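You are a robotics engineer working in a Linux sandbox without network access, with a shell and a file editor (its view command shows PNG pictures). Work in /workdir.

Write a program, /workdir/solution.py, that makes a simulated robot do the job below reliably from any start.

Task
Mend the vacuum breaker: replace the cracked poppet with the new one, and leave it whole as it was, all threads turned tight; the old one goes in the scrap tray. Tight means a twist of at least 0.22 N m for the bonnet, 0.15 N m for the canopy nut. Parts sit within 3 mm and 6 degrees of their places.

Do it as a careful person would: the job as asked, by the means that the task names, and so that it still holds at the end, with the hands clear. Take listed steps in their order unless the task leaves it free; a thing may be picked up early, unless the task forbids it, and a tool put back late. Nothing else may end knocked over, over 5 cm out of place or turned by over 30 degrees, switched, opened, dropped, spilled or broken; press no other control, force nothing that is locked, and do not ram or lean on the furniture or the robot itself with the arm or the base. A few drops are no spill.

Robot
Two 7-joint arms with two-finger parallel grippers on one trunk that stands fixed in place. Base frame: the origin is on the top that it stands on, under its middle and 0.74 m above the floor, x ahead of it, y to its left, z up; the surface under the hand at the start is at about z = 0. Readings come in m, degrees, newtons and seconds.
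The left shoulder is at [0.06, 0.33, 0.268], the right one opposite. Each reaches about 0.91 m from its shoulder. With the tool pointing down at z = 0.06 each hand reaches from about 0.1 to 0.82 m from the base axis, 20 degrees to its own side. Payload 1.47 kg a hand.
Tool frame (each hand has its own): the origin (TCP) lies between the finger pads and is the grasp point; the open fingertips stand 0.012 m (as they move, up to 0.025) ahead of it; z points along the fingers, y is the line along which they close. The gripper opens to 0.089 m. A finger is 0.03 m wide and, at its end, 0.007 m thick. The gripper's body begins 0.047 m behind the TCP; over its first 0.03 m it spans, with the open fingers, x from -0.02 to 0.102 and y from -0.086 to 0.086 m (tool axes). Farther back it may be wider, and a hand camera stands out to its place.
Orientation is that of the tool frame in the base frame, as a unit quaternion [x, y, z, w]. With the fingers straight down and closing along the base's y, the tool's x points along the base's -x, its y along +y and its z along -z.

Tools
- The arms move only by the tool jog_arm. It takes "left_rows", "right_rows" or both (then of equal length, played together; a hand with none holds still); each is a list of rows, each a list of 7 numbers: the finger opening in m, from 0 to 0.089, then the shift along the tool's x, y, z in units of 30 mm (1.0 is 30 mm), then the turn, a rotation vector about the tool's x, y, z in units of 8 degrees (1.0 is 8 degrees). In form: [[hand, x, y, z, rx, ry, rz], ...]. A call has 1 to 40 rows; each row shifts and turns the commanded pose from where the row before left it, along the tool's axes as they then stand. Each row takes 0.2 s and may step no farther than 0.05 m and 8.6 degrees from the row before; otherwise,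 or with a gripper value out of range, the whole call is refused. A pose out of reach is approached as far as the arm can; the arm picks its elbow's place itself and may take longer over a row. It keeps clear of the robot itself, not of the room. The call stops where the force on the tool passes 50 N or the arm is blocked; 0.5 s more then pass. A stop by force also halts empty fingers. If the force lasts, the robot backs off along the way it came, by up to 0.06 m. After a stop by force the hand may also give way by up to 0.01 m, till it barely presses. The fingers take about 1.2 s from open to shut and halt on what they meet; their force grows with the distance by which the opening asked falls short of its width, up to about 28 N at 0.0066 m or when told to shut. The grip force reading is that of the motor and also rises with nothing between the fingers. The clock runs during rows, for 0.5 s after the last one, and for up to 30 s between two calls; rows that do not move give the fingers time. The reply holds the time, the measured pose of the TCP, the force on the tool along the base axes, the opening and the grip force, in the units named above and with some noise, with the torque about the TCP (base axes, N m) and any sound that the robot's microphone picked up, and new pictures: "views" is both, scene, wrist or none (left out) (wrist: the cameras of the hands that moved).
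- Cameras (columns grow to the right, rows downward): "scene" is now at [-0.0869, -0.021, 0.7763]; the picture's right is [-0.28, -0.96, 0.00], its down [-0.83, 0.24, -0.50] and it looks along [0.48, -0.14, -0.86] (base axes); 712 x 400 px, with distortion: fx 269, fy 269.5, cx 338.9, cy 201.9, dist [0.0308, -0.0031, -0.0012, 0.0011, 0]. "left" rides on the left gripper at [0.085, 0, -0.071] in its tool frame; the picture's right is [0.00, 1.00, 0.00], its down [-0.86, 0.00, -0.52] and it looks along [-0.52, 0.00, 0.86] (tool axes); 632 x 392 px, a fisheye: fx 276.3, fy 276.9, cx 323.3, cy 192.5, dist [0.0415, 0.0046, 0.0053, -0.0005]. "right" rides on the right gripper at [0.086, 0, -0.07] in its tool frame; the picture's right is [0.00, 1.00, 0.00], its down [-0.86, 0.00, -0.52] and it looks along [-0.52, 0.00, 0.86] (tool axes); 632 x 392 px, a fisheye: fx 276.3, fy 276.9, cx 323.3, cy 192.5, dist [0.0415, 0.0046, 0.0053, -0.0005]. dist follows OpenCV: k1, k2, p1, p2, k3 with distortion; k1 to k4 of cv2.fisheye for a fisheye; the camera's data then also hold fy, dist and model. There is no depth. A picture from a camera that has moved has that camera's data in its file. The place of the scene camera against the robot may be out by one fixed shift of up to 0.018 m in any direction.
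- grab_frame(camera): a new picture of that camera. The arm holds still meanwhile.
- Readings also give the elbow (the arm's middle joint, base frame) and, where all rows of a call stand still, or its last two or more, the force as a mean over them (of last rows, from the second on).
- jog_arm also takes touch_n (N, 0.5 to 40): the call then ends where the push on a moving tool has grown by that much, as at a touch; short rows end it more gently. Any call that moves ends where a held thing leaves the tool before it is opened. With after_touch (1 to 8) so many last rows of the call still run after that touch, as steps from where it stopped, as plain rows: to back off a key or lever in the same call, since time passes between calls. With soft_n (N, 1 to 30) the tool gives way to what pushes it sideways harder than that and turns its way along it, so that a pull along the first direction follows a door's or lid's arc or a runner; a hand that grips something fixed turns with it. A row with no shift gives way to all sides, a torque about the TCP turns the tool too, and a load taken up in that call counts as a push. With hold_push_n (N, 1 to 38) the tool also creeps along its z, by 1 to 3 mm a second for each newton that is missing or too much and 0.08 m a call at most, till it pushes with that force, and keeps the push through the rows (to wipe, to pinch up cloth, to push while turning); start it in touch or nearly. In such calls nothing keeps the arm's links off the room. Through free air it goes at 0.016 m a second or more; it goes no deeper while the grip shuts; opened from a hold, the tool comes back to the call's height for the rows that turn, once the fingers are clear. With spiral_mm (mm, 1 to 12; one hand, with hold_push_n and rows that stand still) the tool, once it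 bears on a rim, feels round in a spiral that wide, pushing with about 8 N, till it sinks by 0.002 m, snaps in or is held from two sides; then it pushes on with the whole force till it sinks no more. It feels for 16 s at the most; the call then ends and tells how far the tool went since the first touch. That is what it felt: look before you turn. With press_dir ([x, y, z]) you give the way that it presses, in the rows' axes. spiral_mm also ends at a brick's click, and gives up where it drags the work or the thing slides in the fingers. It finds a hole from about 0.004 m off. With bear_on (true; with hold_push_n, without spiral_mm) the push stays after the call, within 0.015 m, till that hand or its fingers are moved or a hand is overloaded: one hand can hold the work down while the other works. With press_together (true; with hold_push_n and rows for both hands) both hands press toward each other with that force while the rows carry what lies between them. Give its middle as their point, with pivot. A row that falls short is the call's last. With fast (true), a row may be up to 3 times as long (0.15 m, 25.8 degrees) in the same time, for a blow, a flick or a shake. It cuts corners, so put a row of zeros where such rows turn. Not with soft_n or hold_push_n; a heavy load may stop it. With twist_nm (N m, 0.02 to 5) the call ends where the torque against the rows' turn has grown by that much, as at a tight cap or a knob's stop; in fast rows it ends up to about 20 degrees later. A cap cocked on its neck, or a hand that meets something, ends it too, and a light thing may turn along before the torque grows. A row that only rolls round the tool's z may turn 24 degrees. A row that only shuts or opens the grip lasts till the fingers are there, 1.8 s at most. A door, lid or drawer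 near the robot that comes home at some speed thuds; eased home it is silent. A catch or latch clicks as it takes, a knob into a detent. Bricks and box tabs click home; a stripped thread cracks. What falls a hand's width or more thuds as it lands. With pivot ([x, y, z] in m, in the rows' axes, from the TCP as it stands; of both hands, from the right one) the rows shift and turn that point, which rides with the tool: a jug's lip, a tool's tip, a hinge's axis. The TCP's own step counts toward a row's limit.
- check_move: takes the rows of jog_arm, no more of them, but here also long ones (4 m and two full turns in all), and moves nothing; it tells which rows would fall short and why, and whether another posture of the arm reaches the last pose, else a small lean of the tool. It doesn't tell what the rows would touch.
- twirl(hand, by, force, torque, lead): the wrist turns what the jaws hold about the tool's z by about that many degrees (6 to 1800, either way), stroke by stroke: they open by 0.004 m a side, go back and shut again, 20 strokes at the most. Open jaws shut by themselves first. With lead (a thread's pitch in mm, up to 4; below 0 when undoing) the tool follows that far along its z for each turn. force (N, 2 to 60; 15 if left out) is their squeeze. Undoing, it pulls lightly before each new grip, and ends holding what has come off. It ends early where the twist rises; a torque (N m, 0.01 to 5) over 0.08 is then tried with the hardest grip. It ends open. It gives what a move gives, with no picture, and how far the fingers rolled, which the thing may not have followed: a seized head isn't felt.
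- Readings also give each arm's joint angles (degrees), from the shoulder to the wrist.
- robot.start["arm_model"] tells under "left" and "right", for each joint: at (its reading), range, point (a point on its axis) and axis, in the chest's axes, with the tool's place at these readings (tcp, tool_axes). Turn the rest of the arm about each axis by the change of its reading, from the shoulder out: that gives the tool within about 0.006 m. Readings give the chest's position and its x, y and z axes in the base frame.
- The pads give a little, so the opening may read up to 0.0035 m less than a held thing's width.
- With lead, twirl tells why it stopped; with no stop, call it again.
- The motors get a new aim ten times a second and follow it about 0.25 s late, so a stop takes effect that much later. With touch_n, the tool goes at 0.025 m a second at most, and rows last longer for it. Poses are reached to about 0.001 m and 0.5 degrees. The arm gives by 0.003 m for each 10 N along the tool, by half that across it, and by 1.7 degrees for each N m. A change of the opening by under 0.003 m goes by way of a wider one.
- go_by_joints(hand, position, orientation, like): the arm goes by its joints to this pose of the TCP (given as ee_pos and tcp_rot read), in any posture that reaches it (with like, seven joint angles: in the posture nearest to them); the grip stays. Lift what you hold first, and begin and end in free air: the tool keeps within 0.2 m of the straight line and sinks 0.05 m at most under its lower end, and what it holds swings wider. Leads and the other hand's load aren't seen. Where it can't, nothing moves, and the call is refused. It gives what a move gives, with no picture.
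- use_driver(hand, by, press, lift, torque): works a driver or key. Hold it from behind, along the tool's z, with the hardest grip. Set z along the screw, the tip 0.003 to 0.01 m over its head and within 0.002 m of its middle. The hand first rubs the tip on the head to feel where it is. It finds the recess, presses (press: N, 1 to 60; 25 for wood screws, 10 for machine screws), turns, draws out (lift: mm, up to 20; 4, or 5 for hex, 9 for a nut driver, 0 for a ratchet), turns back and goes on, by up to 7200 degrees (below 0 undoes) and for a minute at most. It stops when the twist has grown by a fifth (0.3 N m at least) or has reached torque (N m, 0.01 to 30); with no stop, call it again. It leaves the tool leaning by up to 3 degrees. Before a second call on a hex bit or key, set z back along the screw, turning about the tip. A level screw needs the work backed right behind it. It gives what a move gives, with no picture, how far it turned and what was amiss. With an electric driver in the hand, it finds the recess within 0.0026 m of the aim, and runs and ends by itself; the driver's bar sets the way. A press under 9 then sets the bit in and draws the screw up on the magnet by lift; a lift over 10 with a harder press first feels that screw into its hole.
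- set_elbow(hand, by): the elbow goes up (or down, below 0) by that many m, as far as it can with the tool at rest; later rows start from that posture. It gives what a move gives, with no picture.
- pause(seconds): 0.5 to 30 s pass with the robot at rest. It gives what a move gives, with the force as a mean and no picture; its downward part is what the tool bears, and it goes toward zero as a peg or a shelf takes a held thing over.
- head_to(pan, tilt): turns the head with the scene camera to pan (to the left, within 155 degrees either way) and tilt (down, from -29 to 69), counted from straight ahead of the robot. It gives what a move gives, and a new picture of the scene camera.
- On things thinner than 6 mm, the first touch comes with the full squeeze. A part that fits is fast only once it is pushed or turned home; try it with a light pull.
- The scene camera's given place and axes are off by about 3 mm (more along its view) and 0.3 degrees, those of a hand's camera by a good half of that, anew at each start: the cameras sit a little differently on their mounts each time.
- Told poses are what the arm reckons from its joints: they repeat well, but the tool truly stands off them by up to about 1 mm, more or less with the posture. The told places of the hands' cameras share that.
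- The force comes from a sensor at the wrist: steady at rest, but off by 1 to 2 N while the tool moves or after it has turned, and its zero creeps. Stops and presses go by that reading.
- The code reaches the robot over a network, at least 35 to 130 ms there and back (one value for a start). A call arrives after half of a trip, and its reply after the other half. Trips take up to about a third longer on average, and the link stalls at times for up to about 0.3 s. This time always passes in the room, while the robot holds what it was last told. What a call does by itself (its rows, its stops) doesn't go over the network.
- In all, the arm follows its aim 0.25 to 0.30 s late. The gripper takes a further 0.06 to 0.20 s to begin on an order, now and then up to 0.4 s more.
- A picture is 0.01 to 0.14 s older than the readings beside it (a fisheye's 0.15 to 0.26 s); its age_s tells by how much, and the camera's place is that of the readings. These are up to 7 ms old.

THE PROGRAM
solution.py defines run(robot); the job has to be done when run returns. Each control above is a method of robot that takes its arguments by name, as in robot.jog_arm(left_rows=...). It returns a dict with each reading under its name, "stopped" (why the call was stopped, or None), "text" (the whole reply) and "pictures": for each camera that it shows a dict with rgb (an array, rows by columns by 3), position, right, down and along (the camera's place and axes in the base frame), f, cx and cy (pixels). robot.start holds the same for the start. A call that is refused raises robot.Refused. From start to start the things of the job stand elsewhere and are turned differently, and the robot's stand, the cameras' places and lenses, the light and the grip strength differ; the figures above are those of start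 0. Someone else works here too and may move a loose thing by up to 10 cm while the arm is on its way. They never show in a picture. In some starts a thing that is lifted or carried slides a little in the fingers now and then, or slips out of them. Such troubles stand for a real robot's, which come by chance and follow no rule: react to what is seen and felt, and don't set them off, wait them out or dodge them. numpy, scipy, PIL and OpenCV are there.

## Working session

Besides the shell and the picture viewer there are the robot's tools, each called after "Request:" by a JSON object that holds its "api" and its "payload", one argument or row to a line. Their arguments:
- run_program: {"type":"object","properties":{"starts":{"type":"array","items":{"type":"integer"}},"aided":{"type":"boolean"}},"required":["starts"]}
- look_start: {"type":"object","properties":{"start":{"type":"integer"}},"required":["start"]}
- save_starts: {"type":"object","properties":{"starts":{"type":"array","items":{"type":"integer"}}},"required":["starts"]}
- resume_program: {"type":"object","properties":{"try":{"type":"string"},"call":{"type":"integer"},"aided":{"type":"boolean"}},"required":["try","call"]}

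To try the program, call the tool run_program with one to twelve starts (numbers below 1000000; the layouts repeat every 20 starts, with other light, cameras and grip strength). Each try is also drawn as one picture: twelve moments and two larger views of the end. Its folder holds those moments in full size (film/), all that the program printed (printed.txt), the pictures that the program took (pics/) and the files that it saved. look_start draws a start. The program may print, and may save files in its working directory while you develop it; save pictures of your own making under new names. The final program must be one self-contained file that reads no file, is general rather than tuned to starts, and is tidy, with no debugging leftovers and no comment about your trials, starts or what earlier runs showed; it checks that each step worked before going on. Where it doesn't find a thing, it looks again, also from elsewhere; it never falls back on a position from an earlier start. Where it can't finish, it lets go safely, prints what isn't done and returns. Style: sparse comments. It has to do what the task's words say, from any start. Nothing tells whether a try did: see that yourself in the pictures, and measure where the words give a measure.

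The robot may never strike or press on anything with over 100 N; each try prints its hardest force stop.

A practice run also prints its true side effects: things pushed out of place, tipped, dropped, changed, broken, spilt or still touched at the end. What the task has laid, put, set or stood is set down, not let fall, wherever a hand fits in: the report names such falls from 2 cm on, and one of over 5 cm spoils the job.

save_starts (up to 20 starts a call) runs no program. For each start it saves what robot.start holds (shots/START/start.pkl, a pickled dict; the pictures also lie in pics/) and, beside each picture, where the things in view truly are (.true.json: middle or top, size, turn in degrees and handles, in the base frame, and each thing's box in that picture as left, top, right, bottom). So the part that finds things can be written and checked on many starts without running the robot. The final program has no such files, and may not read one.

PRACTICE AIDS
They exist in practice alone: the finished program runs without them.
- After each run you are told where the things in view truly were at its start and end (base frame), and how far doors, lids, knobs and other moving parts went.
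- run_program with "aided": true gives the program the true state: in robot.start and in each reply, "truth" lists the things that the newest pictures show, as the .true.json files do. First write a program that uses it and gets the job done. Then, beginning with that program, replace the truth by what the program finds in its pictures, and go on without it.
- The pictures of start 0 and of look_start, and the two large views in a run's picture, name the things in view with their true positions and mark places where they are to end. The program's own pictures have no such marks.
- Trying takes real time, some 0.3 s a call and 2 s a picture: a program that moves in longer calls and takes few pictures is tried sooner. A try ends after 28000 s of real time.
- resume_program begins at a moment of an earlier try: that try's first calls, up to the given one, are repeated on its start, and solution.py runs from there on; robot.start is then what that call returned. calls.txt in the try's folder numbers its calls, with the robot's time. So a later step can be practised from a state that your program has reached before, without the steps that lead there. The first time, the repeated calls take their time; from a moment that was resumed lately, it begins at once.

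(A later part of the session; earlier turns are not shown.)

```bash
cd /workdir && cat src/f_hand.py
```

```text
class Rover:
    """Moves the hand over the charted bench and keeps track of where the parts are."""

    ROLLS = range(-150, 151, 15)
    OVER_PARTS = 0.07

    def __init__(self, robot):
        self.robot = robot
        self.arm = Arm(robot)
        self.bench = Bench()
        self.camera_error = np.zeros(3), np.zeros(3)
        self.views = []
        self.breaker = None
        self.tray = None
        self.places = {}
        self.found = defaultdict(list)
        self.rolls = {}
        self.handled = set()
        self.held = None
        self.in_hand = None
        self.stretch = apart(self.bench.cells, self.arm.shoulder)
        self.off_robot = np.min([apart(self.bench.cells, self.arm.shoulder * side)
                                 for side in ([1, 1, 0], [0, 0, 0], [1, -1, 0])], axis=0)

    def on_axis(self, height):
        return Pose(self.breaker + height * UP, UP)

    def mounted(self, part):
        pose = self.places.get(part)
        return pose is not None and apart(pose.foot, self.breaker) < 0.004 and lean(pose.axis) < 10

    def held_pose(self):
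        rotation = self.arm.rotation
        return Pose(self.arm.position + rotation.apply(self.in_hand.foot), rotation.apply(self.in_hand.axis))

    def hold(self, part, pose):
        back = self.arm.rotation.inv()
        self.held = part
        self.in_hand = Pose(back.apply(pose.foot - self.arm.position), back.apply(pose.axis))
        self.in_hand.foot[1] = self.in_hand.axis[1] = 0
        self.places.pop(part, None)

    def grips(self, part):
        return -0.004 < self.arm.opening - part.width < 0.003

    def check_grip(self):
        if self.held and not self.grips(self.held):
            part, self.held = self.held, None
            raise Trouble(f"the {part.name} is not in the fingers")

    def heights(self, without=None):
        heights = self.bench.heights.copy()
        if self.tray:
            depth = tray_depth(self.tray, self.bench.cells)
            heights = np.maximum(heights, np.float32(np.select([depth > 0.007, depth > -0.004], [TRAY_FLOOR, TRAY_TOP])))
        if self.breaker is not None:
            heights[self.bench.around(self.breaker, BODY_RADIUS + 0.001)] = RIM
        for part, pose in self.places.items():
            if part is not without:
                points = surface(part, pose)
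                np.maximum.at(heights, self.bench.index(points), points[:, 2])
        return heights

    def moving_points(self, opening):
        points = hand_points(opening)
        return np.vstack([points, surface(self.held, self.in_hand)]) if self.held else points

    def route(self, goal):
        """A way up, over everything in between and down to the goal."""
        heights = self.bench.widen(np.maximum(self.heights(), self.OVER_PARTS), 0.02)
        points = self.moving_points(self.arm.opening)
        start = self.arm.aim
        plumb = [aim._replace(pitch=0.0) for aim in (start, goal) if abs(aim.pitch) > 10]
        aims = [start] + self.arm.chain([start, *plumb, goal], 0.03)
        needs = []
        for aim in aims:
            spread = self.arm.rotation_of(aim).apply(points)
            needs.append(np.max(heights[self.bench.index(aim.position + spread)] - spread[:, 2]) + 0.015)
        needs = np.maximum(ndimage.maximum_filter1d(needs, 3), [aim.position[2] for aim in aims])
        levels = np.minimum(np.maximum.accumulate(needs), np.maximum.accumulate(needs[::-1])[::-1])
        corners = [start] + [raised(aim, level - aim.position[2]) for aim, level in zip(aims, levels)] + [goal]
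        return self.arm.chain(corners)

    def travel(self, goal):
        stopped = self.arm.jog(self.arm.rows(self.route(goal) + [goal]))
        if stopped:
            self.arm.rest(5)
        self.check_grip()
        if stopped or self.arm.miss(goal) > 0.005:
            raise Trouble(stopped or "the arm fell short")
        self.arm.trim()

    def unwind(self):
        """Work near the shoulder winds up the joints; they are set back high above the breaker."""
        if abs(self.arm.reading["left_joint angles"][2]) > 45:
            self.travel(Aim(self.breaker + 0.33 * UP, np.clip(self.arm.aim.roll, -90, 90)))
            self.arm.reset_posture()
            self.check_grip()

    def choose(self, options, approach, heights):
        """The cheapest option with room for the hand and a way in from approach(aim)."""
        charts = [self.bench.widen(heights, margin) for margin in (0, 0.005, 0.01, 0.015, 0.025)]
        roomy = []
        for option in options:
            aim = option.aim
            wrist, bend = self.arm.wrist(aim)
            if bend < 18 or abs(aim.roll) > 160:
                continue
            spread = self.arm.rotation_of(aim).apply(self.moving_points(option.opening))
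            spread = np.vstack([spread + place for place in np.linspace(aim.position, approach(aim).position, 3)]
                               + [disc(wrist - 0.06 * UP, 0.07, 0.012)])
            index = self.bench.index(spread)
            tight = sum(np.any(spread[:, 2] < 1.05 * chart[index]) for chart in charts)
            if tight < len(charts):
                cost = option.cost + 0.4 * tight ** 2 + abs(aim.roll - self.arm.aim.roll) / 600
                roomy.append(option._replace(cost=cost))
        for option in sorted(roomy, key=lambda entry: entry.cost)[:60]:
            near = approach(option.aim)
            in_and_out = self.arm.chain([near, raised(option.aim, -0.005), near, raised(near, 0.05)])
            if self.arm.can_follow(self.route(near) + in_and_out):
                return option
        return None


class Finder(Rover):
    """Finds the breaker, the tray and the loose parts."""

    SURE, LIKELY, FAINT = 0.45, 0.25, 0.18

    def look(self):
        self.arm.rest(views="wrist")
        self.check_grip()
        return View(self.arm.reading).correct(*self.camera_error)

    def breaker_points(self):
        body = [self.breaker + circle(BODY_RADIUS, height, 24) for height in (0.05, RIM)]
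        return np.vstack(body + [surface(part, pose) for part, pose in self.places.items() if self.mounted(part)])

    def bench_view(self):
        view = self.look().without(self.breaker_points())
        return view.without(surface(self.held, self.held_pose())) if self.held else view

    def lookouts(self, spots, rolls=(-120, 0, 120)):
        """Goes to views from above each of the spots in turn, as near as is handy."""
        handy = (self.stretch < 0.63) & (self.off_robot > 0.19) & (self.bench.cells[..., 0] <= self.breaker[0])
        for spot in spots:
            place = self.bench.best(np.where(handy, -apart(self.bench.cells, spot), -np.inf)) + 0.22 * UP
            for roll in rolls[::1 if self.arm.aim.roll < 0 else -1]:
                aim = Aim(place + (0.04 * UP if self.held else 0), roll)
                if self.arm.can_follow(self.route(aim)):
                    self.travel(aim)
                    yield

    def rounds(self, first):
        offsets = [(-0.14, -0.05, 0), (0, 0, 0), (0, -0.17, 0), (-0.2, -0.2, 0), (-0.17, 0.17, 0), (0, 0.2, 0)]
        return [first] + [spot for spot in self.breaker + offsets if apart(spot, first) > 0.05]

    def find_breaker(self):
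        area = disc(np.array([0.36, -0.05, 0]), 0.4, 0.006)
        for y, roll in ((-0.1, -90), (-0.1, 90), (0.1, -90), (-0.2, 0), (0.1, 90), (0, 0)):
            find = best_of(upright_fits(WHOLE, [self.look()], area, 6))
            if find.score > 0.32:
                return find.pose.foot
            self.travel(Aim(np.array([0.3, y, 0.32]), roll))
        raise Trouble("the vacuum breaker was not found")

    def bench_fits(self, part, views, reach, count=8):
        """The part standing on the bench or, once handled, lying on it; less likely where something else is."""
        views = [view.without(self.breaker_points()) for view in views]
        area = self.bench.around(self.arm.position, reach) & (self.stretch < 0.86) & (self.bench.heights <= 0.1)
        spots = self.bench.cells[area & ~self.bench.around(self.breaker, 0.035)]
        spots[tray_depth(self.tray, spots) > 0, 2] = TRAY_FLOOR
        heights = self.heights(part)
        taken = (heights > 0.005) & ~self.bench.patch(self.breaker)

        def weighed(find):
            overlap = taken[self.bench.index(surface(part, find.pose)[::7])].mean()
            return find._replace(score=find.score * (1 - 0.9 * overlap))

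        guesses = scan(part, views, spots, UP, 10)
        for foot, axis in fallen_poses(part) if part in self.handled else ():
            guesses += scan(part, views, spots + foot, axis, 6)
        finds, kinds = [], Counter()
        for guess in ranked(map(weighed, guesses)):
            kind = round(guess.pose.foot[2], 3)
            kinds[kind] += 1
            if kinds[kind] <= count:
                finds.append(weighed(fit_resting(part, views, guess.pose)))
        props = self.bench.widen(heights, 0.005) > 0
        for find in ranked(finds)[:3] if part in self.handled else ():
            if props[self.bench.index(surface(part, find.pose))].any():
                finds.append(weighed(fit_propped(part, views, find.pose)))
        return finds

    def examine(self, part, find):
        """Close views from three sides tell how a part has come to lie."""
        spot, views = middle(part, find.pose) * FLAT + (self.OVER_PARTS + 0.05) * UP, []
        for rolls in np.array_split(self.ROLLS[::1 if self.arm.aim.roll < 0 else -1], 3):
            options = [Option(Aim(spot, roll), WIDE, abs(roll - rolls.mean()) / 100) for roll in rolls]
            option = self.choose(options, lambda aim: aim, self.heights())
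            if option:
                self.travel(option.aim)
                views.append(self.look())
        return best_of(self.bench_fits(part, views, 0.03, 18)) if len(views) > 1 else find

    def doubted(self, part, find):
        """What was found at the same place before, and led to another search, counts for less."""
        again = any(apart(middle(part, find.pose), spot) < 0.008 for spot in self.found[part])
        return find._replace(score=find.score * (0.75 if again else 1))

    def search(self, part, near):
        """Looks from one place after another; a weak find is only taken when there is no better one."""
        self.arm.set_grip(WIDE)
        best = Find(self.LIKELY)
        for spot in self.rounds(near):
            views = [self.look() for _ in self.lookouts([spot])]
            if len(views) > 1:
                finds = self.bench_fits(part, views, 0.25)
                if part in self.handled and apart(self.arm.position, self.breaker) < 0.1:
                    finds += perched_fits(part, views, self.breaker)
                find = best_of(self.doubted(part, find) for find in finds)
                if part in self.handled and find.score > self.FAINT and find.pose.foot[2] < 0.06:
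                    find = self.doubted(part, self.examine(part, find))
                best = best_of([best, find])
            if best.score > self.SURE:
                break
        if best.pose is None:
            raise Trouble(f"the {part.name} was not found")
        self.places[part] = best.pose
        self.found[part].append(middle(part, best.pose))

    def sight(self, part, radius):
        """Looks for the part near its known place, and forgets that place if it is not there."""
        known = self.places.pop(part)
        view = self.bench_view() if known.foot[2] < 0.05 else self.look()
        guesses = [known] + [guess.pose for guess in scan(part, [view], disc(known.foot, radius), known.axis)]
        find = best_of(fit_resting(part, [view], pose) for pose in guesses)
        if find.score > (self.LIKELY if apart(find.pose.foot, known.foot) < 0.004 else self.SURE):
            self.places[part] = find.pose
        return self.places.get(part)

    def search_tray(self, near):
        views = []
        for _ in self.lookouts(self.rounds(near)):
            views = views[-2:] + [self.bench_view()]
            tray = self.bench.find_tray(views)
            if tray:
                return tray
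        raise Trouble("the scrap tray was not found")

    def tray_stayed(self):
        before = self.tray
        self.tray = self.bench.find_tray([self.bench_view()]) or self.search_tray(before.centre)
        return apart(self.tray.centre, before.centre) < 0.011

    def spot_is_free(self, spot, radius):
        view, points = self.bench_view(), disc(spot, radius)
        return np.sum(view.at((1 - view.tints["mat"]) * view.clear, points)) < 0.15 * len(points)

    def inspect_held(self):
        find = fit_held(self.held, self.look(), self.held_pose())
        if find.edge > 0.3:
            self.hold(self.held, find.pose)


class Handler(Finder):
    """Picks loose parts up and sets them down."""

    PITCH_RANGES = (-58, 47), (-45, 40), (-30, 30), (-10, 10)

    def aim_with(self, point, spot, roll, pitch):
        """The aim that brings a point of the tool frame to the spot; the roll counts at the spot."""
        position = spot - self.arm.rotation_of(Aim(spot, roll, pitch)).apply(point)
        return Aim(position, self.arm.roll_for(roll - self.arm.roll_for(0, spot), position), pitch)

    def skew(self, aim, pose):
        """The pitch at which the part would stand upright if it were gripped at the aim."""
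        return standing_pitch(self.arm.rotation_of(aim).inv().apply(pose.axis))

    def grasp_aims(self, part, pose, yaws, pitches=()):
        """Aims with the pads as deep on the gripped drum as the rest of the part and the bench allow."""
        _, bottom, top, _ = part.drums[1]
        tip, floor = fingertip(part.width), surface(part, pose)[:, 2].min()
        stances = [(0, -0.009), (0, 0.009)] + [(pitch, 0) for pitch in (0, -15, 15, -30, 30, -45, -58, *pitches)]
        for yaw, (pitch, aside) in product(yaws, stances):
            if lean(pose.axis) < 70:
                corner, depth = self.skew(Aim(pose.foot, self.arm.roll_for(yaw, pose.foot), pitch), pose), 0
                spot = pose.foot + pose.axis * (part.hold + 0.004 * abs(np.sin(np.radians(corner))))
            else:
                corner, depth = pitch * (lean(pose.axis) > 170), 0.01
                spot = pose.foot + pose.axis * (0.45 * bottom + 0.55 * top)
            pad = np.array([aside + 0.011 * np.clip(corner / 30, -1, 1), 0, tip - depth])
            aim = self.aim_with(pad, spot, self.arm.roll_for(yaw, spot), pitch)
            cos, sin = np.cos(np.radians(pitch)), abs(np.sin(np.radians(pitch)))
            yield self.arm.backed(aim, max(floor + 0.002 + tip * cos + 0.015 * sin - aim.position[2], 0) / cos), aside

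    def grasp_options(self, part, pose):
        """Cheapest are those from which the part can be stood upright."""
        slant, lengthwise = lean(pose.axis), bearing(pose.axis) + np.array([0, 180])
        yaws = [] if 30 < slant < 170 else [roll - self.arm.roll_for(0, pose.foot) for roll in self.ROLLS]
        aims = list(self.grasp_aims(part, pose, yaws))
        if 5 < slant < 170:
            aims += self.grasp_aims(part, pose, lengthwise, [slant, -slant] if slant < 60 else [])
        for aim, aside in aims:
            skew = self.skew(aim, pose)
            left_over = part.safe_lean(abs(skew - np.clip(skew, *self.PITCH_RANGES[0])))
            cost = (np.interp(abs(skew), [4, 5, 80], [0, 2, 4]) + np.interp(left_over, [33, 90, 130], [0, 8, 20])
                    + np.interp(aim.pitch, [-60, 0, 15, 30], [4, 0, 1, 3]) + 400 * abs(aside))
            yield Option(aim, part.width + 0.02, cost)
            yield Option(aim, part.width + 0.01, cost + 2)
        if 70 < slant < 170:
            rim, place = rim_of(part, pose)
            for aim, aside in self.grasp_aims(rim, place, lengthwise + 90):
                yield Option(aim, rim.width + 0.02, 13 + abs(aim.pitch) / 15 + 400 * abs(aside), True)

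    def plan_grasp(self, part, tried):
        """Shuns grasps that were tried before, hide the part from the camera or would put it back turned."""
        pose, heights, options = self.places[part], self.heights(part), []
        plate = self.bench.patch(self.breaker) & self.bench.around(pose.foot, 0.05) & (heights < RIM - 0.001)
        if plate[self.bench.index(pose.foot)]:
            heights[plate] = 0
        for option in self.grasp_options(part, pose):
            aim = option.aim
            ray = np.linspace(pose.foot, self.approach(aim).position + self.arm.rotation_of(aim).apply(CAMERA), 20)[3:]
            hidden = np.any(ray[:, 2] < heights[self.bench.index(ray)] - 0.01)
            repeats = sum(abs(aim.roll - other.roll) < 40 and apart(aim.position, other.position) < 0.02 for other in tried)
            turned = abs(aim.roll - self.rolls.get(part, aim.roll)) > 5
            options.append(option._replace(cost=option.cost + 3 * hidden + 4 * repeats + 0.7 * turned))
        option = self.choose(options, self.approach, heights)
        if option is None:
            self.places.pop(part)
            raise Trouble(f"the hand cannot get at the {part.name}")
        tried.append(option.aim)
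        return option

    def approach(self, aim):
        """From where the fingers go in, along their own line."""
        rise = max(self.OVER_PARTS + 0.04 - aim.position[2], 0.04 if aim.position[2] < 0.1 else 0.065)
        return self.arm.backed(aim, min(rise / np.cos(np.radians(aim.pitch)), 0.1))

    def seize(self, part, option):
        """One attempt to take the part from where it was last seen."""
        known = self.places[part]
        self.arm.set_grip(option.opening)
        self.travel(self.approach(option.aim))
        seen = self.sight(part, 0.12)
        if seen is None or apart(seen.foot, known.foot) > 0.008 or seen.axis @ known.axis < 0.99:
            return False
        grasp = option.aim._replace(position=option.aim.position + seen.foot - known.foot)
        self.arm.move(raised(self.approach(grasp), 0.001))
        self.arm.move(grasp, 0.005, touch_n=4)
        pose = self.places[part] = self.sight(part, 0.012) or seen
        if apart(pose.foot, seen.foot) < 0.005 and self.arm.miss(grasp) < 0.004:
            shape, pose = rim_of(part, pose) if option.by_rim else (part, pose)
            self.places.pop(part)
            self.handled.add(part)
            self.arm.set_grip(0)
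            if self.grips(shape):
                self.found[part].clear()
                self.hold(shape, pose)
                self.arm.move(self.approach(grasp), 0.015)
                self.check_grip()
                return True
            self.arm.set_grip(option.opening)
        self.arm.move(self.approach(grasp), 0.02)
        return False

    def pick(self, part):
        """Takes the part straight from above, after standing it on a better spot if need be."""
        tried = []
        for _ in range(8):
            if part not in self.places:
                self.search(part, self.arm.position)
            self.unwind()
            if self.mounted(part):
                return
            if self.seize(part, self.plan_grasp(part, tried)):
                self.unwind()
                shape = self.held
                if shape is part and abs(standing_pitch(self.in_hand.axis)) < 5:
                    return
                self.park(regrip=True)
                self.places.pop(shape)
        raise Trouble(f"the {part.name} could not be picked up")

    def upright_at(self, foot):
        return self.aim_with(self.in_hand.foot, foot, 0, standing_pitch(self.in_hand.axis))

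    def over(self, aim):
        return raised(aim, self.OVER_PARTS + 0.015)

    def placing_aim(self, spot, pitch, best_roll=0):
        """An aim at which the held part, or else a fingertip, just meets the surface at the spot."""
        aims = [self.aim_with(self.in_hand.foot, spot, roll, pitch) for roll in self.ROLLS]
        points = aims[0].position + self.arm.rotation_of(aims[0]).apply(self.moving_points(self.held.width))
        rise = spot[2] + 0.001 - points[:, 2].min()
        options = [Option(raised(aim, rise), self.held.width + 0.012, abs(abs(aim.roll) - best_roll) / 150) for aim in aims]
        option = self.choose(options, self.over, self.heights())
        return option and option.aim

    def lower(self, goal, slow=0.012):
        """Goes down to the goal and a little on, slowly at the end; tells how far above the goal it touched."""
        near = raised(goal, min(slow, self.arm.aim.position[2] - goal.position[2]))
        aims = self.arm.line(self.arm.aim, near, 0.005) + self.arm.line(near, raised(goal, -0.011), 0.002)
        self.arm.jog(self.arm.rows(aims), touch_n=3)
        self.arm.rest()
        self.check_grip()
        return self.arm.position[2] - goal.position[2]

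    def set_down(self, aim, floor):
        if self.lower(aim) > 0.009:
            self.arm.move(self.over(aim))
            self.inspect_held()
            return False
        self.rolls[self.held] = aim.roll
        self.release(Pose(self.held_pose().foot * FLAT + floor * UP, UP))
        self.arm.move(self.over(aim), 0.02)
        return True

    def release(self, pose, gap=0.012):
        self.arm.set_grip(self.held.width + gap)
        self.places[self.held], self.held = pose, None

    def free_spots(self, part, ample):
        """Roomy spots near the breaker, best first."""
        cells = self.bench.cells
        room = self.bench.distance(self.heights() > 0) - part.radius
        worth = (4 * np.minimum(room, ample) + np.minimum(self.off_robot, 0.2)
                 - 3 * np.maximum(self.stretch - 0.62, 0) - 0.3 * apart(cells, self.breaker))
        worth[(room < 0.012) | (self.stretch > 0.67) | (cells[..., 0] > self.breaker[0] + 0.02)] = -np.inf
        for _ in range(15):
            if np.isfinite(worth.max()):
                spot = self.bench.best(worth)
                worth[self.bench.around(spot, 0.045)] = -np.inf
                yield spot

    def park(self, regrip=False):
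        """Sets the held part on a free spot of the bench, as near to upright as the hand can tip it."""
        part, standing = self.held, standing_pitch(self.in_hand.axis)
        leans = [part.safe_lean(abs(standing - np.clip(standing, *limits))) for limits in self.PITCH_RANGES]
        spots = list(self.free_spots(part, 0.07 if regrip else 0.035))
        if regrip:
            spots.sort(key=lambda spot: self.placing_aim(spot, self.PITCH_RANGES[0][0]) is None)
        for angle, spot in product(dict.fromkeys(leans), spots):
            aim = self.placing_aim(spot, standing - np.copysign(angle, standing), 95 if angle else 0)
            if aim:
                self.travel(self.over(aim))
                if self.spot_is_free(spot, part.radius + 0.008) and self.set_down(aim, 0):
                    return
        raise Trouble(f"there is no free spot for the {part.name}")

    def scrap(self):
        """Stands the held part in the tray."""
        for _ in range(5):
            aim = self.placing_aim(self.tray.centre + TRAY_FLOOR * UP, standing_pitch(self.in_hand.axis))
            if aim is None:
                break
            self.travel(self.over(aim))
            if self.tray_stayed() and self.set_down(aim, TRAY_FLOOR):
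                return
        raise Trouble(f"the {self.held.name} could not be set into the tray")
```

```bash
cd /workdir && cat src/g_job.py
```

```text
class Repair(Handler):
    """The steps of the job."""

    SWING = 150

    def clear_right_arm(self):
        wrist = float(np.clip(self.robot.start["right_joint angles"][6], -120, 120))
        for base, elbow in ((30, 35), (20, 45), (35, 50)):
            angles = [base, 0, 0, elbow, 0, 100, wrist]
            position, rotation = forward_kinematics(self.robot.start, "right", angles)
            try:
                self.robot.go_by_joints(hand="right", position=position.tolist(),
                                        orientation=rotation.as_quat().tolist(), like=angles)
                return
            except self.robot.Refused:
                continue

    def circle_breaker(self):
        views = []
        for roll, height in ((-135, 0.26), (-45, 0.26), (45, 0.26), (135, 0.26), (120, 0.21), (0, 0.21), (-120, 0.21)):
            if views:
                self.arm.turn(roll - self.arm.aim.roll)
            if self.arm.miss(Aim(self.breaker + height * UP, roll)) > 0.005:
                self.travel(Aim(self.breaker + height * UP, roll))
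            views.append(self.look())
        return views

    def locate(self, whole):
        self.clear_right_arm()
        self.breaker = self.find_breaker()
        self.views = self.circle_breaker()
        for guess in scan(whole, self.views, disc(self.breaker, 0.03)):
            axis, on_hand, quality = calibrate(self.views, guess.pose.foot)
            if quality > 0.33:
                self.breaker, self.camera_error = axis, (on_hand, np.zeros(3))
                self.views = [view.correct(*self.camera_error) for view in self.views]
                self.places = {part: self.on_axis(part.seat) for part in (OLD, BONNET, CANOPY, NUT)}
                return
        raise Trouble(f"the {whole.name} does not look as expected")

    def survey(self, spare):
        front, views = self.breaker - [0.14, 0, 0], []
        for spot, rolls in ((front + [0, 0.1, 0], [-90]), (front - [0, 0.07, 0], [0, 100])):
            views += [self.look() for _ in self.lookouts([spot], rolls)]
        far = self.views[:4] + views
        self.tray = self.bench.find_tray([view.without(self.breaker_points()) for view in far])
        self.tray = self.tray or self.search_tray(front)
        find = best_of(self.bench_fits(spare, far, 0.6))
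        if find.score > self.SURE:
            self.places[spare] = find.pose
        else:
            self.search(spare, front)
        known = self.breaker_points(), tray_corners(self.tray), surface(spare, self.places[spare])
        self.bench.chart(self.views + views, known)

    def feel_axis(self, part):
        """Shutting on the part draws the hand onto the axis along the line of the fingers."""
        lines, offsets = [], []
        for roll in (-20, -80, -140):
            self.grip_mounted(part, roll, part.seat)
            self.arm.rest(2)
            lines.append(self.arm.rotation.apply([0, 1, 0])[:2])
            offsets.append(lines[-1] @ (self.arm.position - self.breaker)[:2])
        shift = np.append(np.linalg.lstsq(lines, offsets, rcond=None)[0], 0)
        on_hand, in_room = self.camera_error
        self.breaker, self.camera_error = self.breaker + shift, (on_hand, in_room + shift)

    def axis_aim(self, part, roll, foot):
        return Aim(self.breaker + (foot + part.hold + fingertip(part.width)) * UP, roll)

    def above_mounted(self, part, roll):
        top = max(part.level(part.thread) + part.height, part.entry)
        return self.axis_aim(part, roll, top + 0.016 - part.hold)

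    def grip_mounted(self, part, roll, foot):
        """Takes a new grip on a part that sits on the breaker; returns the twist read with open fingers."""
        grasp = self.axis_aim(part, roll, foot)
        if self.held:
            self.release(self.on_axis(foot))
            self.arm.turn(roll - self.arm.aim.roll)
            self.arm.trim()
            self.arm.move(grasp)
        else:
            self.arm.set_grip(part.width + (0.006 if part in (OLD, NEW) else 0.014))
            self.travel(self.above_mounted(part, roll))
            self.arm.move(grasp, 0.004, touch_n=4)
        if self.arm.miss(grasp) > 0.005:
            if part in self.handled:
                self.places.pop(part)
            raise Trouble(f"the fingers do not get round the {part.name}")
        idle = self.arm.twist
        self.arm.set_grip(0)
        self.hold(part, self.on_axis(foot))
        self.check_grip()
        return idle

    def unscrew(self, part, foot):
        """Strokes are sized so that the thread runs out within one, not between two."""
        count = int(np.ceil((part.thread + 120) / (2 * self.SWING)))
        stroke = (part.thread + 120) / count
        undone = (foot - part.seat) / part.pitch * 360
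        for _ in range(count + 4):
            self.grip_mounted(part, -stroke / 2, part.level(undone))
            self.arm.turn(stroke, part.pitch, 20 if undone > 100 else 12, pull=0.004)
            self.check_grip()
            undone += stroke
            if self.arm.miss(self.arm.aim) < 0.0018 and undone > part.thread / 2:
                return
        self.release(self.on_axis(part.level(undone)))
        raise Trouble(f"the {part.name} does not come off")

    def take_off(self, part):
        foot = (self.held_pose() if self.held else self.places[part]).foot[2]
        if part.thread:
            self.unscrew(part, foot)
        else:
            self.grip_mounted(part, 0, foot)
        self.handled.add(part)
        clear = raised(self.arm.aim, part.entry + 0.018 - self.held_pose().foot[2])
        self.arm.move(clear, 0.005, touch_n=8)
        self.check_grip()
        if self.arm.miss(clear) > 0.005:
            self.release(self.held_pose())
            raise Trouble(f"the {part.name} sticks")

    def insert(self, part):
        rest = part.level(part.thread)
        self.travel(self.upright_at(self.breaker + (part.entry + 0.018) * UP))
        self.inspect_held()
        home = self.upright_at(self.breaker + rest * UP)
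        depth = part.entry - rest
        self.arm.move(raised(home, depth + 0.008))
        short = self.lower(home, depth + 0.008)
        if short > 0.4 * depth:
            self.arm.rest(3, hold_push_n=4, spiral_mm=3)
            short = self.lower(raised(self.arm.aim, home.position[2] - self.arm.aim.position[2]), depth)
        if short > max(0.4 * depth, 0.004):
            raise Trouble(f"the {part.name} does not go in")

    def tighten(self, part):
        """Goes on in small steps until the twist is there; tells whether it came."""
        idle = self.grip_mounted(part, 60, part.seat)
        twists = []
        while len(twists) < (18 if max(twists, default=0) > 0.14 else 8):
            self.arm.turn(-4)
            twists.append(self.arm.twist - idle)
            if twists[-1] > part.torque:
                break
        self.check_grip()
        return twists[-1] > 0.75 * part.torque

    def screw(self, part):
        """Tells whether the part came tight after as many turns as its thread has."""
        left = part.thread
        for _ in range(int(part.thread / self.SWING / 2) + 5):
            self.grip_mounted(part, self.SWING, part.level(left))
            push = {"hold_push_n": 3} if left > part.thread - 500 or left < -100 else {}
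            rate = 8 if left == part.thread or left < 2 * self.SWING + 100 else 16
            stopped = self.arm.turn(-2 * self.SWING, part.pitch, rate, twist_nm=0.2, **push)
            self.check_grip()
            left -= self.SWING - self.arm.aim.roll
            if stopped and self.tighten(part):
                return left < 300
        return False

    def confirm(self, part):
        views = [self.look()]
        self.arm.turn(-np.copysign(self.SWING, self.arm.aim.roll))
        find = fit_on_axis(part, views + [self.look()], self.on_axis(part.seat))
        if find.score < 0.14:
            self.places.pop(part)
            raise Trouble(f"the {part.name} is not in its place")
        if find.pose.foot[2] > part.seat + 0.0035:
            self.places[part] = find.pose
            self.take_off(part)
            raise Trouble(f"the {part.name} does not sit home")

    def remove(self, part):
        if not self.held:
            self.pick(part)
        if self.mounted(part) or part not in self.handled:
            self.take_off(part)
        if part is OLD:
            self.scrap()
            self.check_scrap()
        else:
            self.park()
            self.sight(part, 0.03)

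    def check_scrap(self):
        self.tray_stayed()
        if OLD not in self.places or not self.sight(OLD, 0.12):
            self.search(OLD, self.tray.centre)
        if tray_depth(self.tray, surface(OLD, self.places[OLD])).min() < -0.003:
            raise Trouble(f"the {OLD.name} is not in the tray")

    def install(self, part):
        if not self.held:
            self.pick(part)
        if self.held:
            self.insert(part)
        if part.thread and not self.screw(part):
            self.take_off(part)
            raise Trouble(f"the {part.name} does not run down its thread")
        if self.held:
            self.release(self.on_axis(part.seat), 0.005 if part is NEW else 0.012)
            self.arm.move(self.above_mounted(part, self.arm.aim.roll), 0.015)
        else:
            self.travel(self.above_mounted(part, 0))
        self.confirm(part)

    def recheck_tray(self, part):
        if part in self.places and tray_depth(self.tray, self.places[part].foot) > 0:
            next(self.lookouts([self.tray.centre]), None)
            self.check_scrap()
        else:
            self.remove(part)

    def withdraw(self):
        if not self.held:
            self.arm.set_grip(max(self.arm.grip, min(self.arm.opening + 0.006, WIDE)))
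        if self.arm.position[2] < 0.22:
            self.arm.move(self.arm.backed(self.arm.aim, 0.03), 0.005, touch_n=8)
        self.arm.level()
        position, roll, pitch = self.arm.aim
        if not self.arm.can_follow([raised(self.arm.aim, 0.08)]):
            freer = position + 0.04 * unit(self.arm.EASY_SPOT - position)
            self.arm.move(Aim(freer, roll, pitch / 3), 0.005, touch_n=5)

    def persist(self, step, part):
        for _ in range(4):
            try:
                return step(part)
            except (Trouble, self.robot.Refused) as trouble:
                print(f"Trying again: {trouble}.")
                self.withdraw()
        return step(part)

    def leave(self):
        try:
            self.withdraw()
            if self.held:
                self.park()
            self.travel(raised(self.arm.aim, max(0.28 - self.arm.position[2], 0)))
        except (Trouble, self.robot.Refused) as trouble:
            print(f"The hand could not be drawn back fully: {trouble}.")

    def work(self):
        steps = [(self.locate, WHOLE, "find"), (self.survey, NEW, "find"), (self.feel_axis, NUT, "grip")]
        steps += [(self.remove, part, "take off") for part in (NUT, CANOPY, BONNET)] + [(self.remove, OLD, "scrap")]
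        steps += [(self.install, part, "fit") for part in (NEW, BONNET, CANOPY, NUT)]
        steps += [(self.recheck_tray, OLD, "check on")]
        try:
            while steps:
                self.persist(*steps[0][:2])
                steps.pop(0)
            print("The vacuum breaker is mended.")
        except (Trouble, self.robot.Refused) as trouble:
            print(f"Stopped: {trouble}. Not done: " + "; ".join(f"{verb} the {part.name}" for _, part, verb in steps))
        self.leave()


def run(robot):
    Repair(robot).work()
```

```bash
cd /workdir && ls; cat w_log.py; cat w_drop.py; cat ev3.sh ev4.sh; ls -d */031* 2>/dev/null | head -20
```

```text
backup_014.py
backup_014_dev.py
backup_026.py
bon_cases.pkl
cal.pkl
cam.py
dev.py
ed.py
ev.sh
ev2.sh
ev3.sh
ev4.sh
ex1.py
ex10.py
ex2.py
ex3.py
ex4.py
ex5.py
ex6.py
ex7.py
ex8.py
ex9.py
hough.py
hshow.py
kin.py
lf.sh
lib.py
m.png
m0.png
m1.png
mont.py
o1.txt
o2.txt
pics
prof.py
runs
sdev.py
shots
solution.py
src
st1.py
start0
t1.py
t10.py
t11.py
t12.py
t2.py
t20.py
t21.py
t22.py
t23.py
t24.py
t25.py
t26.py
t27.py
t28.py
t29.py
t3.py
t30.py
t31.py
t32.py
t33.py
t34.py
t4.py
t5.py
t6.py
t7.py
t8.py
t9.py
tab.py
tab.txt
w_drop.py
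w_log.py
w_truth.py


# ---------------- development wrapper ----------------
import pickle, sys, traceback, time
from PIL import Image
np.set_printoptions(precision=4, suppress=True, linewidth=200)
NAMES = {'canopy nut': 'nut', 'canopy': 'can', 'bonnet': 'bon', 'cracked poppet': 'old', 'new poppet': 'new', 'scrap tray': 'tray', 'vacuum breaker': 'x'}
LIMIT = 1900
def merit(f): return f.score
T0 = time.time()
class Halt(Exception): pass
def log(*a):
    with open('log.txt', 'a') as f: print(*a, file=f)
def stack():
    f = sys._getframe(); out = []; part = None
    while f:
        n = f.f_code.co_name
        if n == 'run': break
        if n not in ('stack', 'call', 'jog', 'work', 'persist', 'remove', 'install', '<genexpr>', '<lambda>', '<listcomp>', 'inner'): out.append(n)
        p = f.f_locals.get('part')
        if part is None and isinstance(p, Part): part = p
        f = f.f_back
    return out[::-1], part
class Proxy:
    def __init__(s, robot):
        s.robot = robot; s.start = robot.start; s.Refused = robot.Refused; s.n = 0; s.truth = {}; s.job = None; s.checks = 0; s.note(robot.start)
    def note(s, r):
        out = ''
        for t in r.get('truth') or []:
            if t['name'] in NAMES:
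                if s.truth.get(t['name']) != t: out += f" {NAMES[t['name']]}:{t['centre']},{t['yaw']:.0f},{t['tilt']}"
                s.truth[t['name']] = t
        return out
    def __getattr__(s, name):
        def call(**kw):
            r = getattr(s.robot, name)(**kw); s.n += 1
            st, part = stack()
            if s.job and s.job.held: part = s.job.held
            if s.n > 1500 or r.get('time_s', 0) > LIMIT or time.time() - T0 > 3000: raise Halt('watchdog')
            if name == 'check_move':
                if 'every row' not in r['text']: log(s.n, '   check', r['text'][:260].replace('\n', ' '))
                return r
            if 'left_ee_pos' in r:
                ex = [l for l in r['text'].split('\n') if not l.startswith(('left', 'right', 'chest', 'head', 'time_s', 'stop'))]
                log(s.n, r['time_s'], NAMES[part.name] if part else '-', '.'.join(st), r['left_ee_pos'], 'q7', [round(q) for q in r['left_joint angles']], 'E', r['left_elbow'], 'F', r.get('left_mean force', r['left_force']), 'Tz', r['left_torque'][2], 'o', r['left_opening'], s.note(r), ('STOP ' + r['stopped'][:150]) if r['stopped'] else '', str(ex)[:300] if ex else '')
            for cam, pic in (r.get('pictures') or {}).items():
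                tag = [x for x in st if x not in ('look', 'rest')]
                f = f"v{s.n:03d}_{NAMES[part.name] if part else 'x'}_{'-'.join(tag[-2:])}"
                Image.fromarray(pic['rgb']).save(f + '.png'); j = s.job
                pickle.dump({'pic': {k: v for k, v in pic.items() if k != 'rgb'}, 'truth': r.get('truth'), 'r': {k: v for k, v in r.items() if k != 'pictures'}, 'shift': j.camera_error[0], 'offset': j.camera_error[1], 'breaker': j.breaker,
                             'held': j.held and (j.held.name, tuple(j.in_hand)), 'places': {p.name: tuple(v) for p, v in j.places.items()}}, open(f + '.pkl', 'wb'))
            return r
        return call
_init = Rover.__init__
def init(self, robot):
    _init(self, robot); robot.job = self
Rover.__init__ = init
def traced(owner, name, show):
    old = getattr(owner, name) if owner else globals()[name]
    def inner(*a, **k):
        t = time.process_time(); out = old(*a, **k); log('   #', name, show(out, *a), 'cpu %.1f' % (time.process_time() - t)); return out
    setattr(owner, name, inner) if owner else globals().__setitem__(name, inner)
def err(part, pose):
    t = PROXY[0].truth.get(part.name)
    if pose is None: return f'{part.name} NONE truth {t and (t["centre"], t["tilt"])}'
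    mid = pose.foot + pose.axis * part.height / 2
    return f'{part.name} mid {mid} lean {lean(pose.axis):.0f}' + (f' err {((mid - t["centre"]) * 1e3).round(1)} tilt {t["tilt"]}' if t else '')
def fnd(part, f): return err(part, f.pose if f else None) + (' s%.2f c%.2f e%.2f' % (f.score, 0, f.edge) if f else '')
PROXY = []; LAST = []
_refine = refine
def refine(*a, **k):
    f = _refine(*a, **k); LAST.append(f); return f
def top(n=3):
    out = ' '.join('(%.2f c%.2f e%.2f %s l%.0f)' % (f.score, f.score / (f.edge + 1e-9) - 0.15, f.edge, f.pose.foot.round(3), lean(f.pose.axis)) for f in sorted(LAST, key=merit)[::-1][:n]); LAST.clear(); return out
traced(Finder, 'sight', lambda o, s, p, r: err(p, o) + ' ' + top(1))
traced(Finder, 'bench_fits', lambda o, s, p, v, r, c=0: ('close ' if c else '') + fnd(p, max(o, key=merit, default=None)) + ' ' + top(1))
traced(None, 'perched_fits', lambda o, p, v, r: fnd(p, max(o, key=merit, default=None)) + ' ' + top(0))
traced(Finder, 'spot_is_free', lambda o, s, p, r: (o, p))
traced(Bench, 'find_tray', lambda o, *a: (o, PROXY[0].truth.get('scrap tray', {}).get('centre')))
traced(None, 'fit_held', lambda o, p, v, q: fnd(p, o) + f' moved {((o.pose.foot - q.foot) * 1e3).round(1)}' + top(0))
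traced(None, 'fit_on_axis', lambda o, p, v, q: fnd(p, o) + top(0))
traced(None, 'calibrate', lambda o, *a: (o, top(1)))
traced(Repair, 'feel_axis', lambda o, s, p: (s.camera_error[1] * 1e3, s.breaker))
traced(Handler, 'lower', lambda o, *a: round(o * 1e3, 1))
traced(Bench, 'chart', lambda o, s, *a: np.save('heights.npy', s.heights))
_print = print
def print(*a, **k):
    _print(*a, **k)
    if 'file' not in k: log('   !', *a)
_run = run
def run(robot):
    p = Proxy(robot); PROXY.append(p)
    try: _run(p)
    except Exception:
        print(traceback.format_exc()[-100:]); log(traceback.format_exc())
        after(p)
def after(p): pass
traced(Handler, 'plan_grasp', lambda o, *a: (o.aim.position, round(o.aim.roll), o.aim.pitch, round(o.opening, 3), round(o.cost, 1), o.by_rim))
traced(Handler, 'placing_aim', lambda o, s, p, q, r=0: (p, round(q), o and (round(o.roll), round(o.pitch))))
traced(Arm, 'reset_posture', lambda o, s: s.reading['left_joint angles'])
LIMIT = 1500
RNG = np.random.default_rng()
def let_fall(job):
    arm = job.arm; part = job.held
    arm.grip = min(arm.opening + 0.03, WIDE); arm.rest(); arm.rest(8)
    log('   ! DROPPED', part.name, PROXY[0].truth.get(part.name, {}).get('centre'), PROXY[0].truth.get(part.name, {}).get('tilt'))
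def topple(job, home, radius=0.07, height=(0.065, 0.09)):
    part = job.held; arm = job.arm
    room = job.bench.distance(job.heights() > 0)
    for k in range(2500):
        spot = home + np.append(RNG.uniform(-radius, radius, 2) * (1 + k / 700), RNG.uniform(*height))
        if room[job.bench.index(spot)] < part.radius + 0.004: continue
        aim = job.aim_with(job.in_hand.foot, spot, RNG.uniform(-150, 150), 58)
        if job.choose([Option(aim, 0.05)], job.over, job.heights()): break
    else: raise Halt('no spot')
    job.travel(job.over(aim)); arm.move(aim, 0.02)
    let_fall(job); job.held = None
    arm.move(job.over(aim), 0.02)
def work_a(self):
    self.locate(WHOLE); self.survey(NEW); self.feel_axis(NUT)
    part = PART
    if part is NEW: self.release(self.on_axis(NUT.seat)); self.arm.move(raised(self.arm.aim, 0.04))
    else:
        for p in (NUT, CANOPY, BONNET):
            self.persist(self.remove, p)
            if p is part: break
    home = self.places[part].foot
    def upset(part):
        for k in range(6):
            if part not in self.places: self.search(part, self.arm.position)
            o = lean(self.places[part].axis) < 5 and self.choose([o for o in self.grasp_options(part, self.places[part]) if o.aim.pitch == -45], self.approach, self.heights(part))
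            if not o: self.pick(part); self.park(True)
            elif self.seize(part, o): return topple(self, home)
    for i in range(8):
        self.persist(upset, part)
        t = self.arm.reading['time_s']
        try: self.persist(lambda part: self.held and self.park() or self.pick(part), part)
        except Trouble as e: print('FAILED', i, e); break
        log('   ! RECOVERED', i, round(self.arm.reading['time_s'] - t), PROXY[0].truth[part.name]['tilt'])
        try: self.park(True)
        except Trouble as e: print(e)
        if self.arm.reading['time_s'] > 750: break
    self.leave()
if MODE == 'a': Repair.work = work_a
if MODE == 'b':
    DONE = set()
    _take_off, _seize = Repair.take_off, Handler.seize
    def fumble(job, tilt, rise):
        arm = job.arm; part = job.held; start = arm.aim
        d = RNG.uniform(0, 2 * np.pi); a = RNG.uniform(0, tilt); n = int(a / 7) + 1
        rows = [[0.0, 0, 0, 0, float(np.cos(d) * a / n / 8), float(np.sin(d) * a / n / 8), 0]] * n
        arm.move(start._replace(position=start.position + np.append(RNG.normal(0, 0.002, 2), rise)))
        arm.jog(rows); let_fall(job)
        arm.jog([[float(arm.grip), 0, 0, 0, -r[4], -r[5], 0] for r in rows]); arm.move(raised(start, 0.06), 0.01); arm.set_grip(0); job.check_grip()
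    def take_off(self, part):
        _take_off(self, part)
        if ('t', part) not in DONE:
            DONE.add(('t', part))
            if RNG.random() < P_TOP: fumble(self, 8, 0)
    def seize(self, part, option):
        ok = _seize(self, part, option)
        if ok and ('s', part) not in DONE and NEW in self.handled:
            DONE.add(('s', part))
            if RNG.random() < P_BENCH: fumble(self, 30, -0.01)
        return ok
    Repair.take_off, Handler.seize = take_off, seize
def work_c(self):
    self.locate(WHOLE); self.survey(NEW); self.feel_axis(NUT)
    part = PART; arm = self.arm
    if part is None: part = (NUT, BONNET, NEW)[int(abs(self.robot.start['left_ee_pos'][0]) * 1e4) % 3]
    if part is NEW: self.release(self.on_axis(NUT.seat)); self.arm.move(raised(self.arm.aim, 0.04))
    else:
        for p in (NUT, CANOPY, BONNET):
            self.persist(self.remove, p)
            if p is part: break
    self.persist(self.pick, part)
    for i in range(12):
        def carry(part):
            if not self.held: self.pick(part)
            spot = next(self.free_spots(part, 0.05))
            self.travel(self.aim_with(self.in_hand.foot, spot + RNG.uniform(0.06, 0.12) * UP, RNG.uniform(-60, 60), 0))
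        self.persist(carry, part)
        d = RNG.uniform(0, 2 * np.pi); a = RNG.uniform(20, 32); n = int(a / 7) + 1
        rows = [[0.0, 0, 0, 0, float(np.cos(d) * a / n / 8), float(np.sin(d) * a / n / 8), 0]] * n
        arm.jog(rows); let_fall(self); self.held = None; arm.level()
        t = self.arm.reading['time_s']
        try: self.persist(lambda part: self.held and self.park() or self.pick(part), part)
        except Trouble as e: print('FAILED', i, e); break
        self.look()
        log('   ! RECOVERED', i, round(self.arm.reading['time_s'] - t), PROXY[0].truth[part.name]['tilt'])
        if self.arm.reading['time_s'] > 800: break
    self.leave()
if MODE == 'c': Repair.work = work_c
#!/bin/bash
grep -E '^\s+(!|# (bench_fits|perched_fits|plan_grasp|sight.*NONE))' $1/log.txt | tail -n +2 | sed 's/array//g; s/np.float64//g; s/ cpu.*//; s/^ *//; s/, /,/g; s/  */ /g; s/# bench_fits/find/; s/# perched_fits/top/; s/# plan_grasp/ grasp/; s/ (0\.[0-9]* c[^)]*) (0\.[0-9]* c[^)]*) (0\.[0-9]* c[^)]*)$//; s/[()]//g; s/,False//; s/\(\.[0-9][0-9][0-9]\)[0-9]/\1/g; s/cracked poppet/old/; s/new poppet/new/; s/canopy nut/nut/;s/Trying again: //' | awk '/NONE/{n++; if(n>2) next} !/NONE/{n=0} {print}' | sed '/NONE/!s/\( e0\.[0-9]*\) .*/\1/' | cut -c1-${2:-130}
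#!/bin/bash
# compact digest: finds as lean/true tilt, grasps as pitch, placings as pitch
for d in "$@"; do echo "== $d"; python3 - $d <<'P'
import sys,re
out=''
for l in open(sys.argv[1]+'/log.txt'):
    l=l.strip().replace('np.float64','').replace('np.int64','')
    num=lambda s:[float(x) for x in re.findall(r'-?\d+\.?\d*(?:e-?\d+)?',s)]
    if l.startswith('! DROPPED'): out+='\nDROP'+l[l.index('['):].replace(' ','')+' '
    elif l.startswith('! RECOV'): out+='OK %ds t%d '%tuple(num(l)[1:])
    elif l.startswith('!'): out+='!'+l[2:].replace('Trying again: ','').replace('the ','')[:60]+' '
    elif l.startswith('# bench_fits') and 'NONE' not in l:
        m=re.search(r'lean (\d+)(?: err \[([^]]*)\] tilt (\d+))? s(\S+)',l); e=max(map(abs,num(m[2] or '0')))
        out+=('C' if 'close' in l else 'F')+f'{m[1]}/{m[3]}:{m[4][1:]}'+(f'~{e:.0f}mm' if e>3 else '')+' '
    elif l.startswith('# perched'): out+='top:'+re.search(r' s(\S+)',l)[1][1:]+' '
    elif l.startswith('# plan_grasp'): n=num(l); out+=f'g{n[4]:.0f}({n[6]:.0f})'+('rim' if 'True' in l else '')+' '
    elif l.startswith('# placing_aim') and 'None' not in l: n=num(l); out+=f'p{n[3]:.0f}'+(f'@{n[0]:.2f},{n[1]:.2f} ' if n[3] else ' ')
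    elif l.startswith('# sight') and 'NONE' in l: out+='unseen '
    elif l.startswith('# reset_posture'): out+='RESET '
print(out)
P
done
runs/031_start0
runs/031_start1
runs/031_start12
runs/031_start13
runs/031_start16
runs/031_start19
runs/031_start2
runs/031_start4
runs/031_start5
runs/031_start7
```

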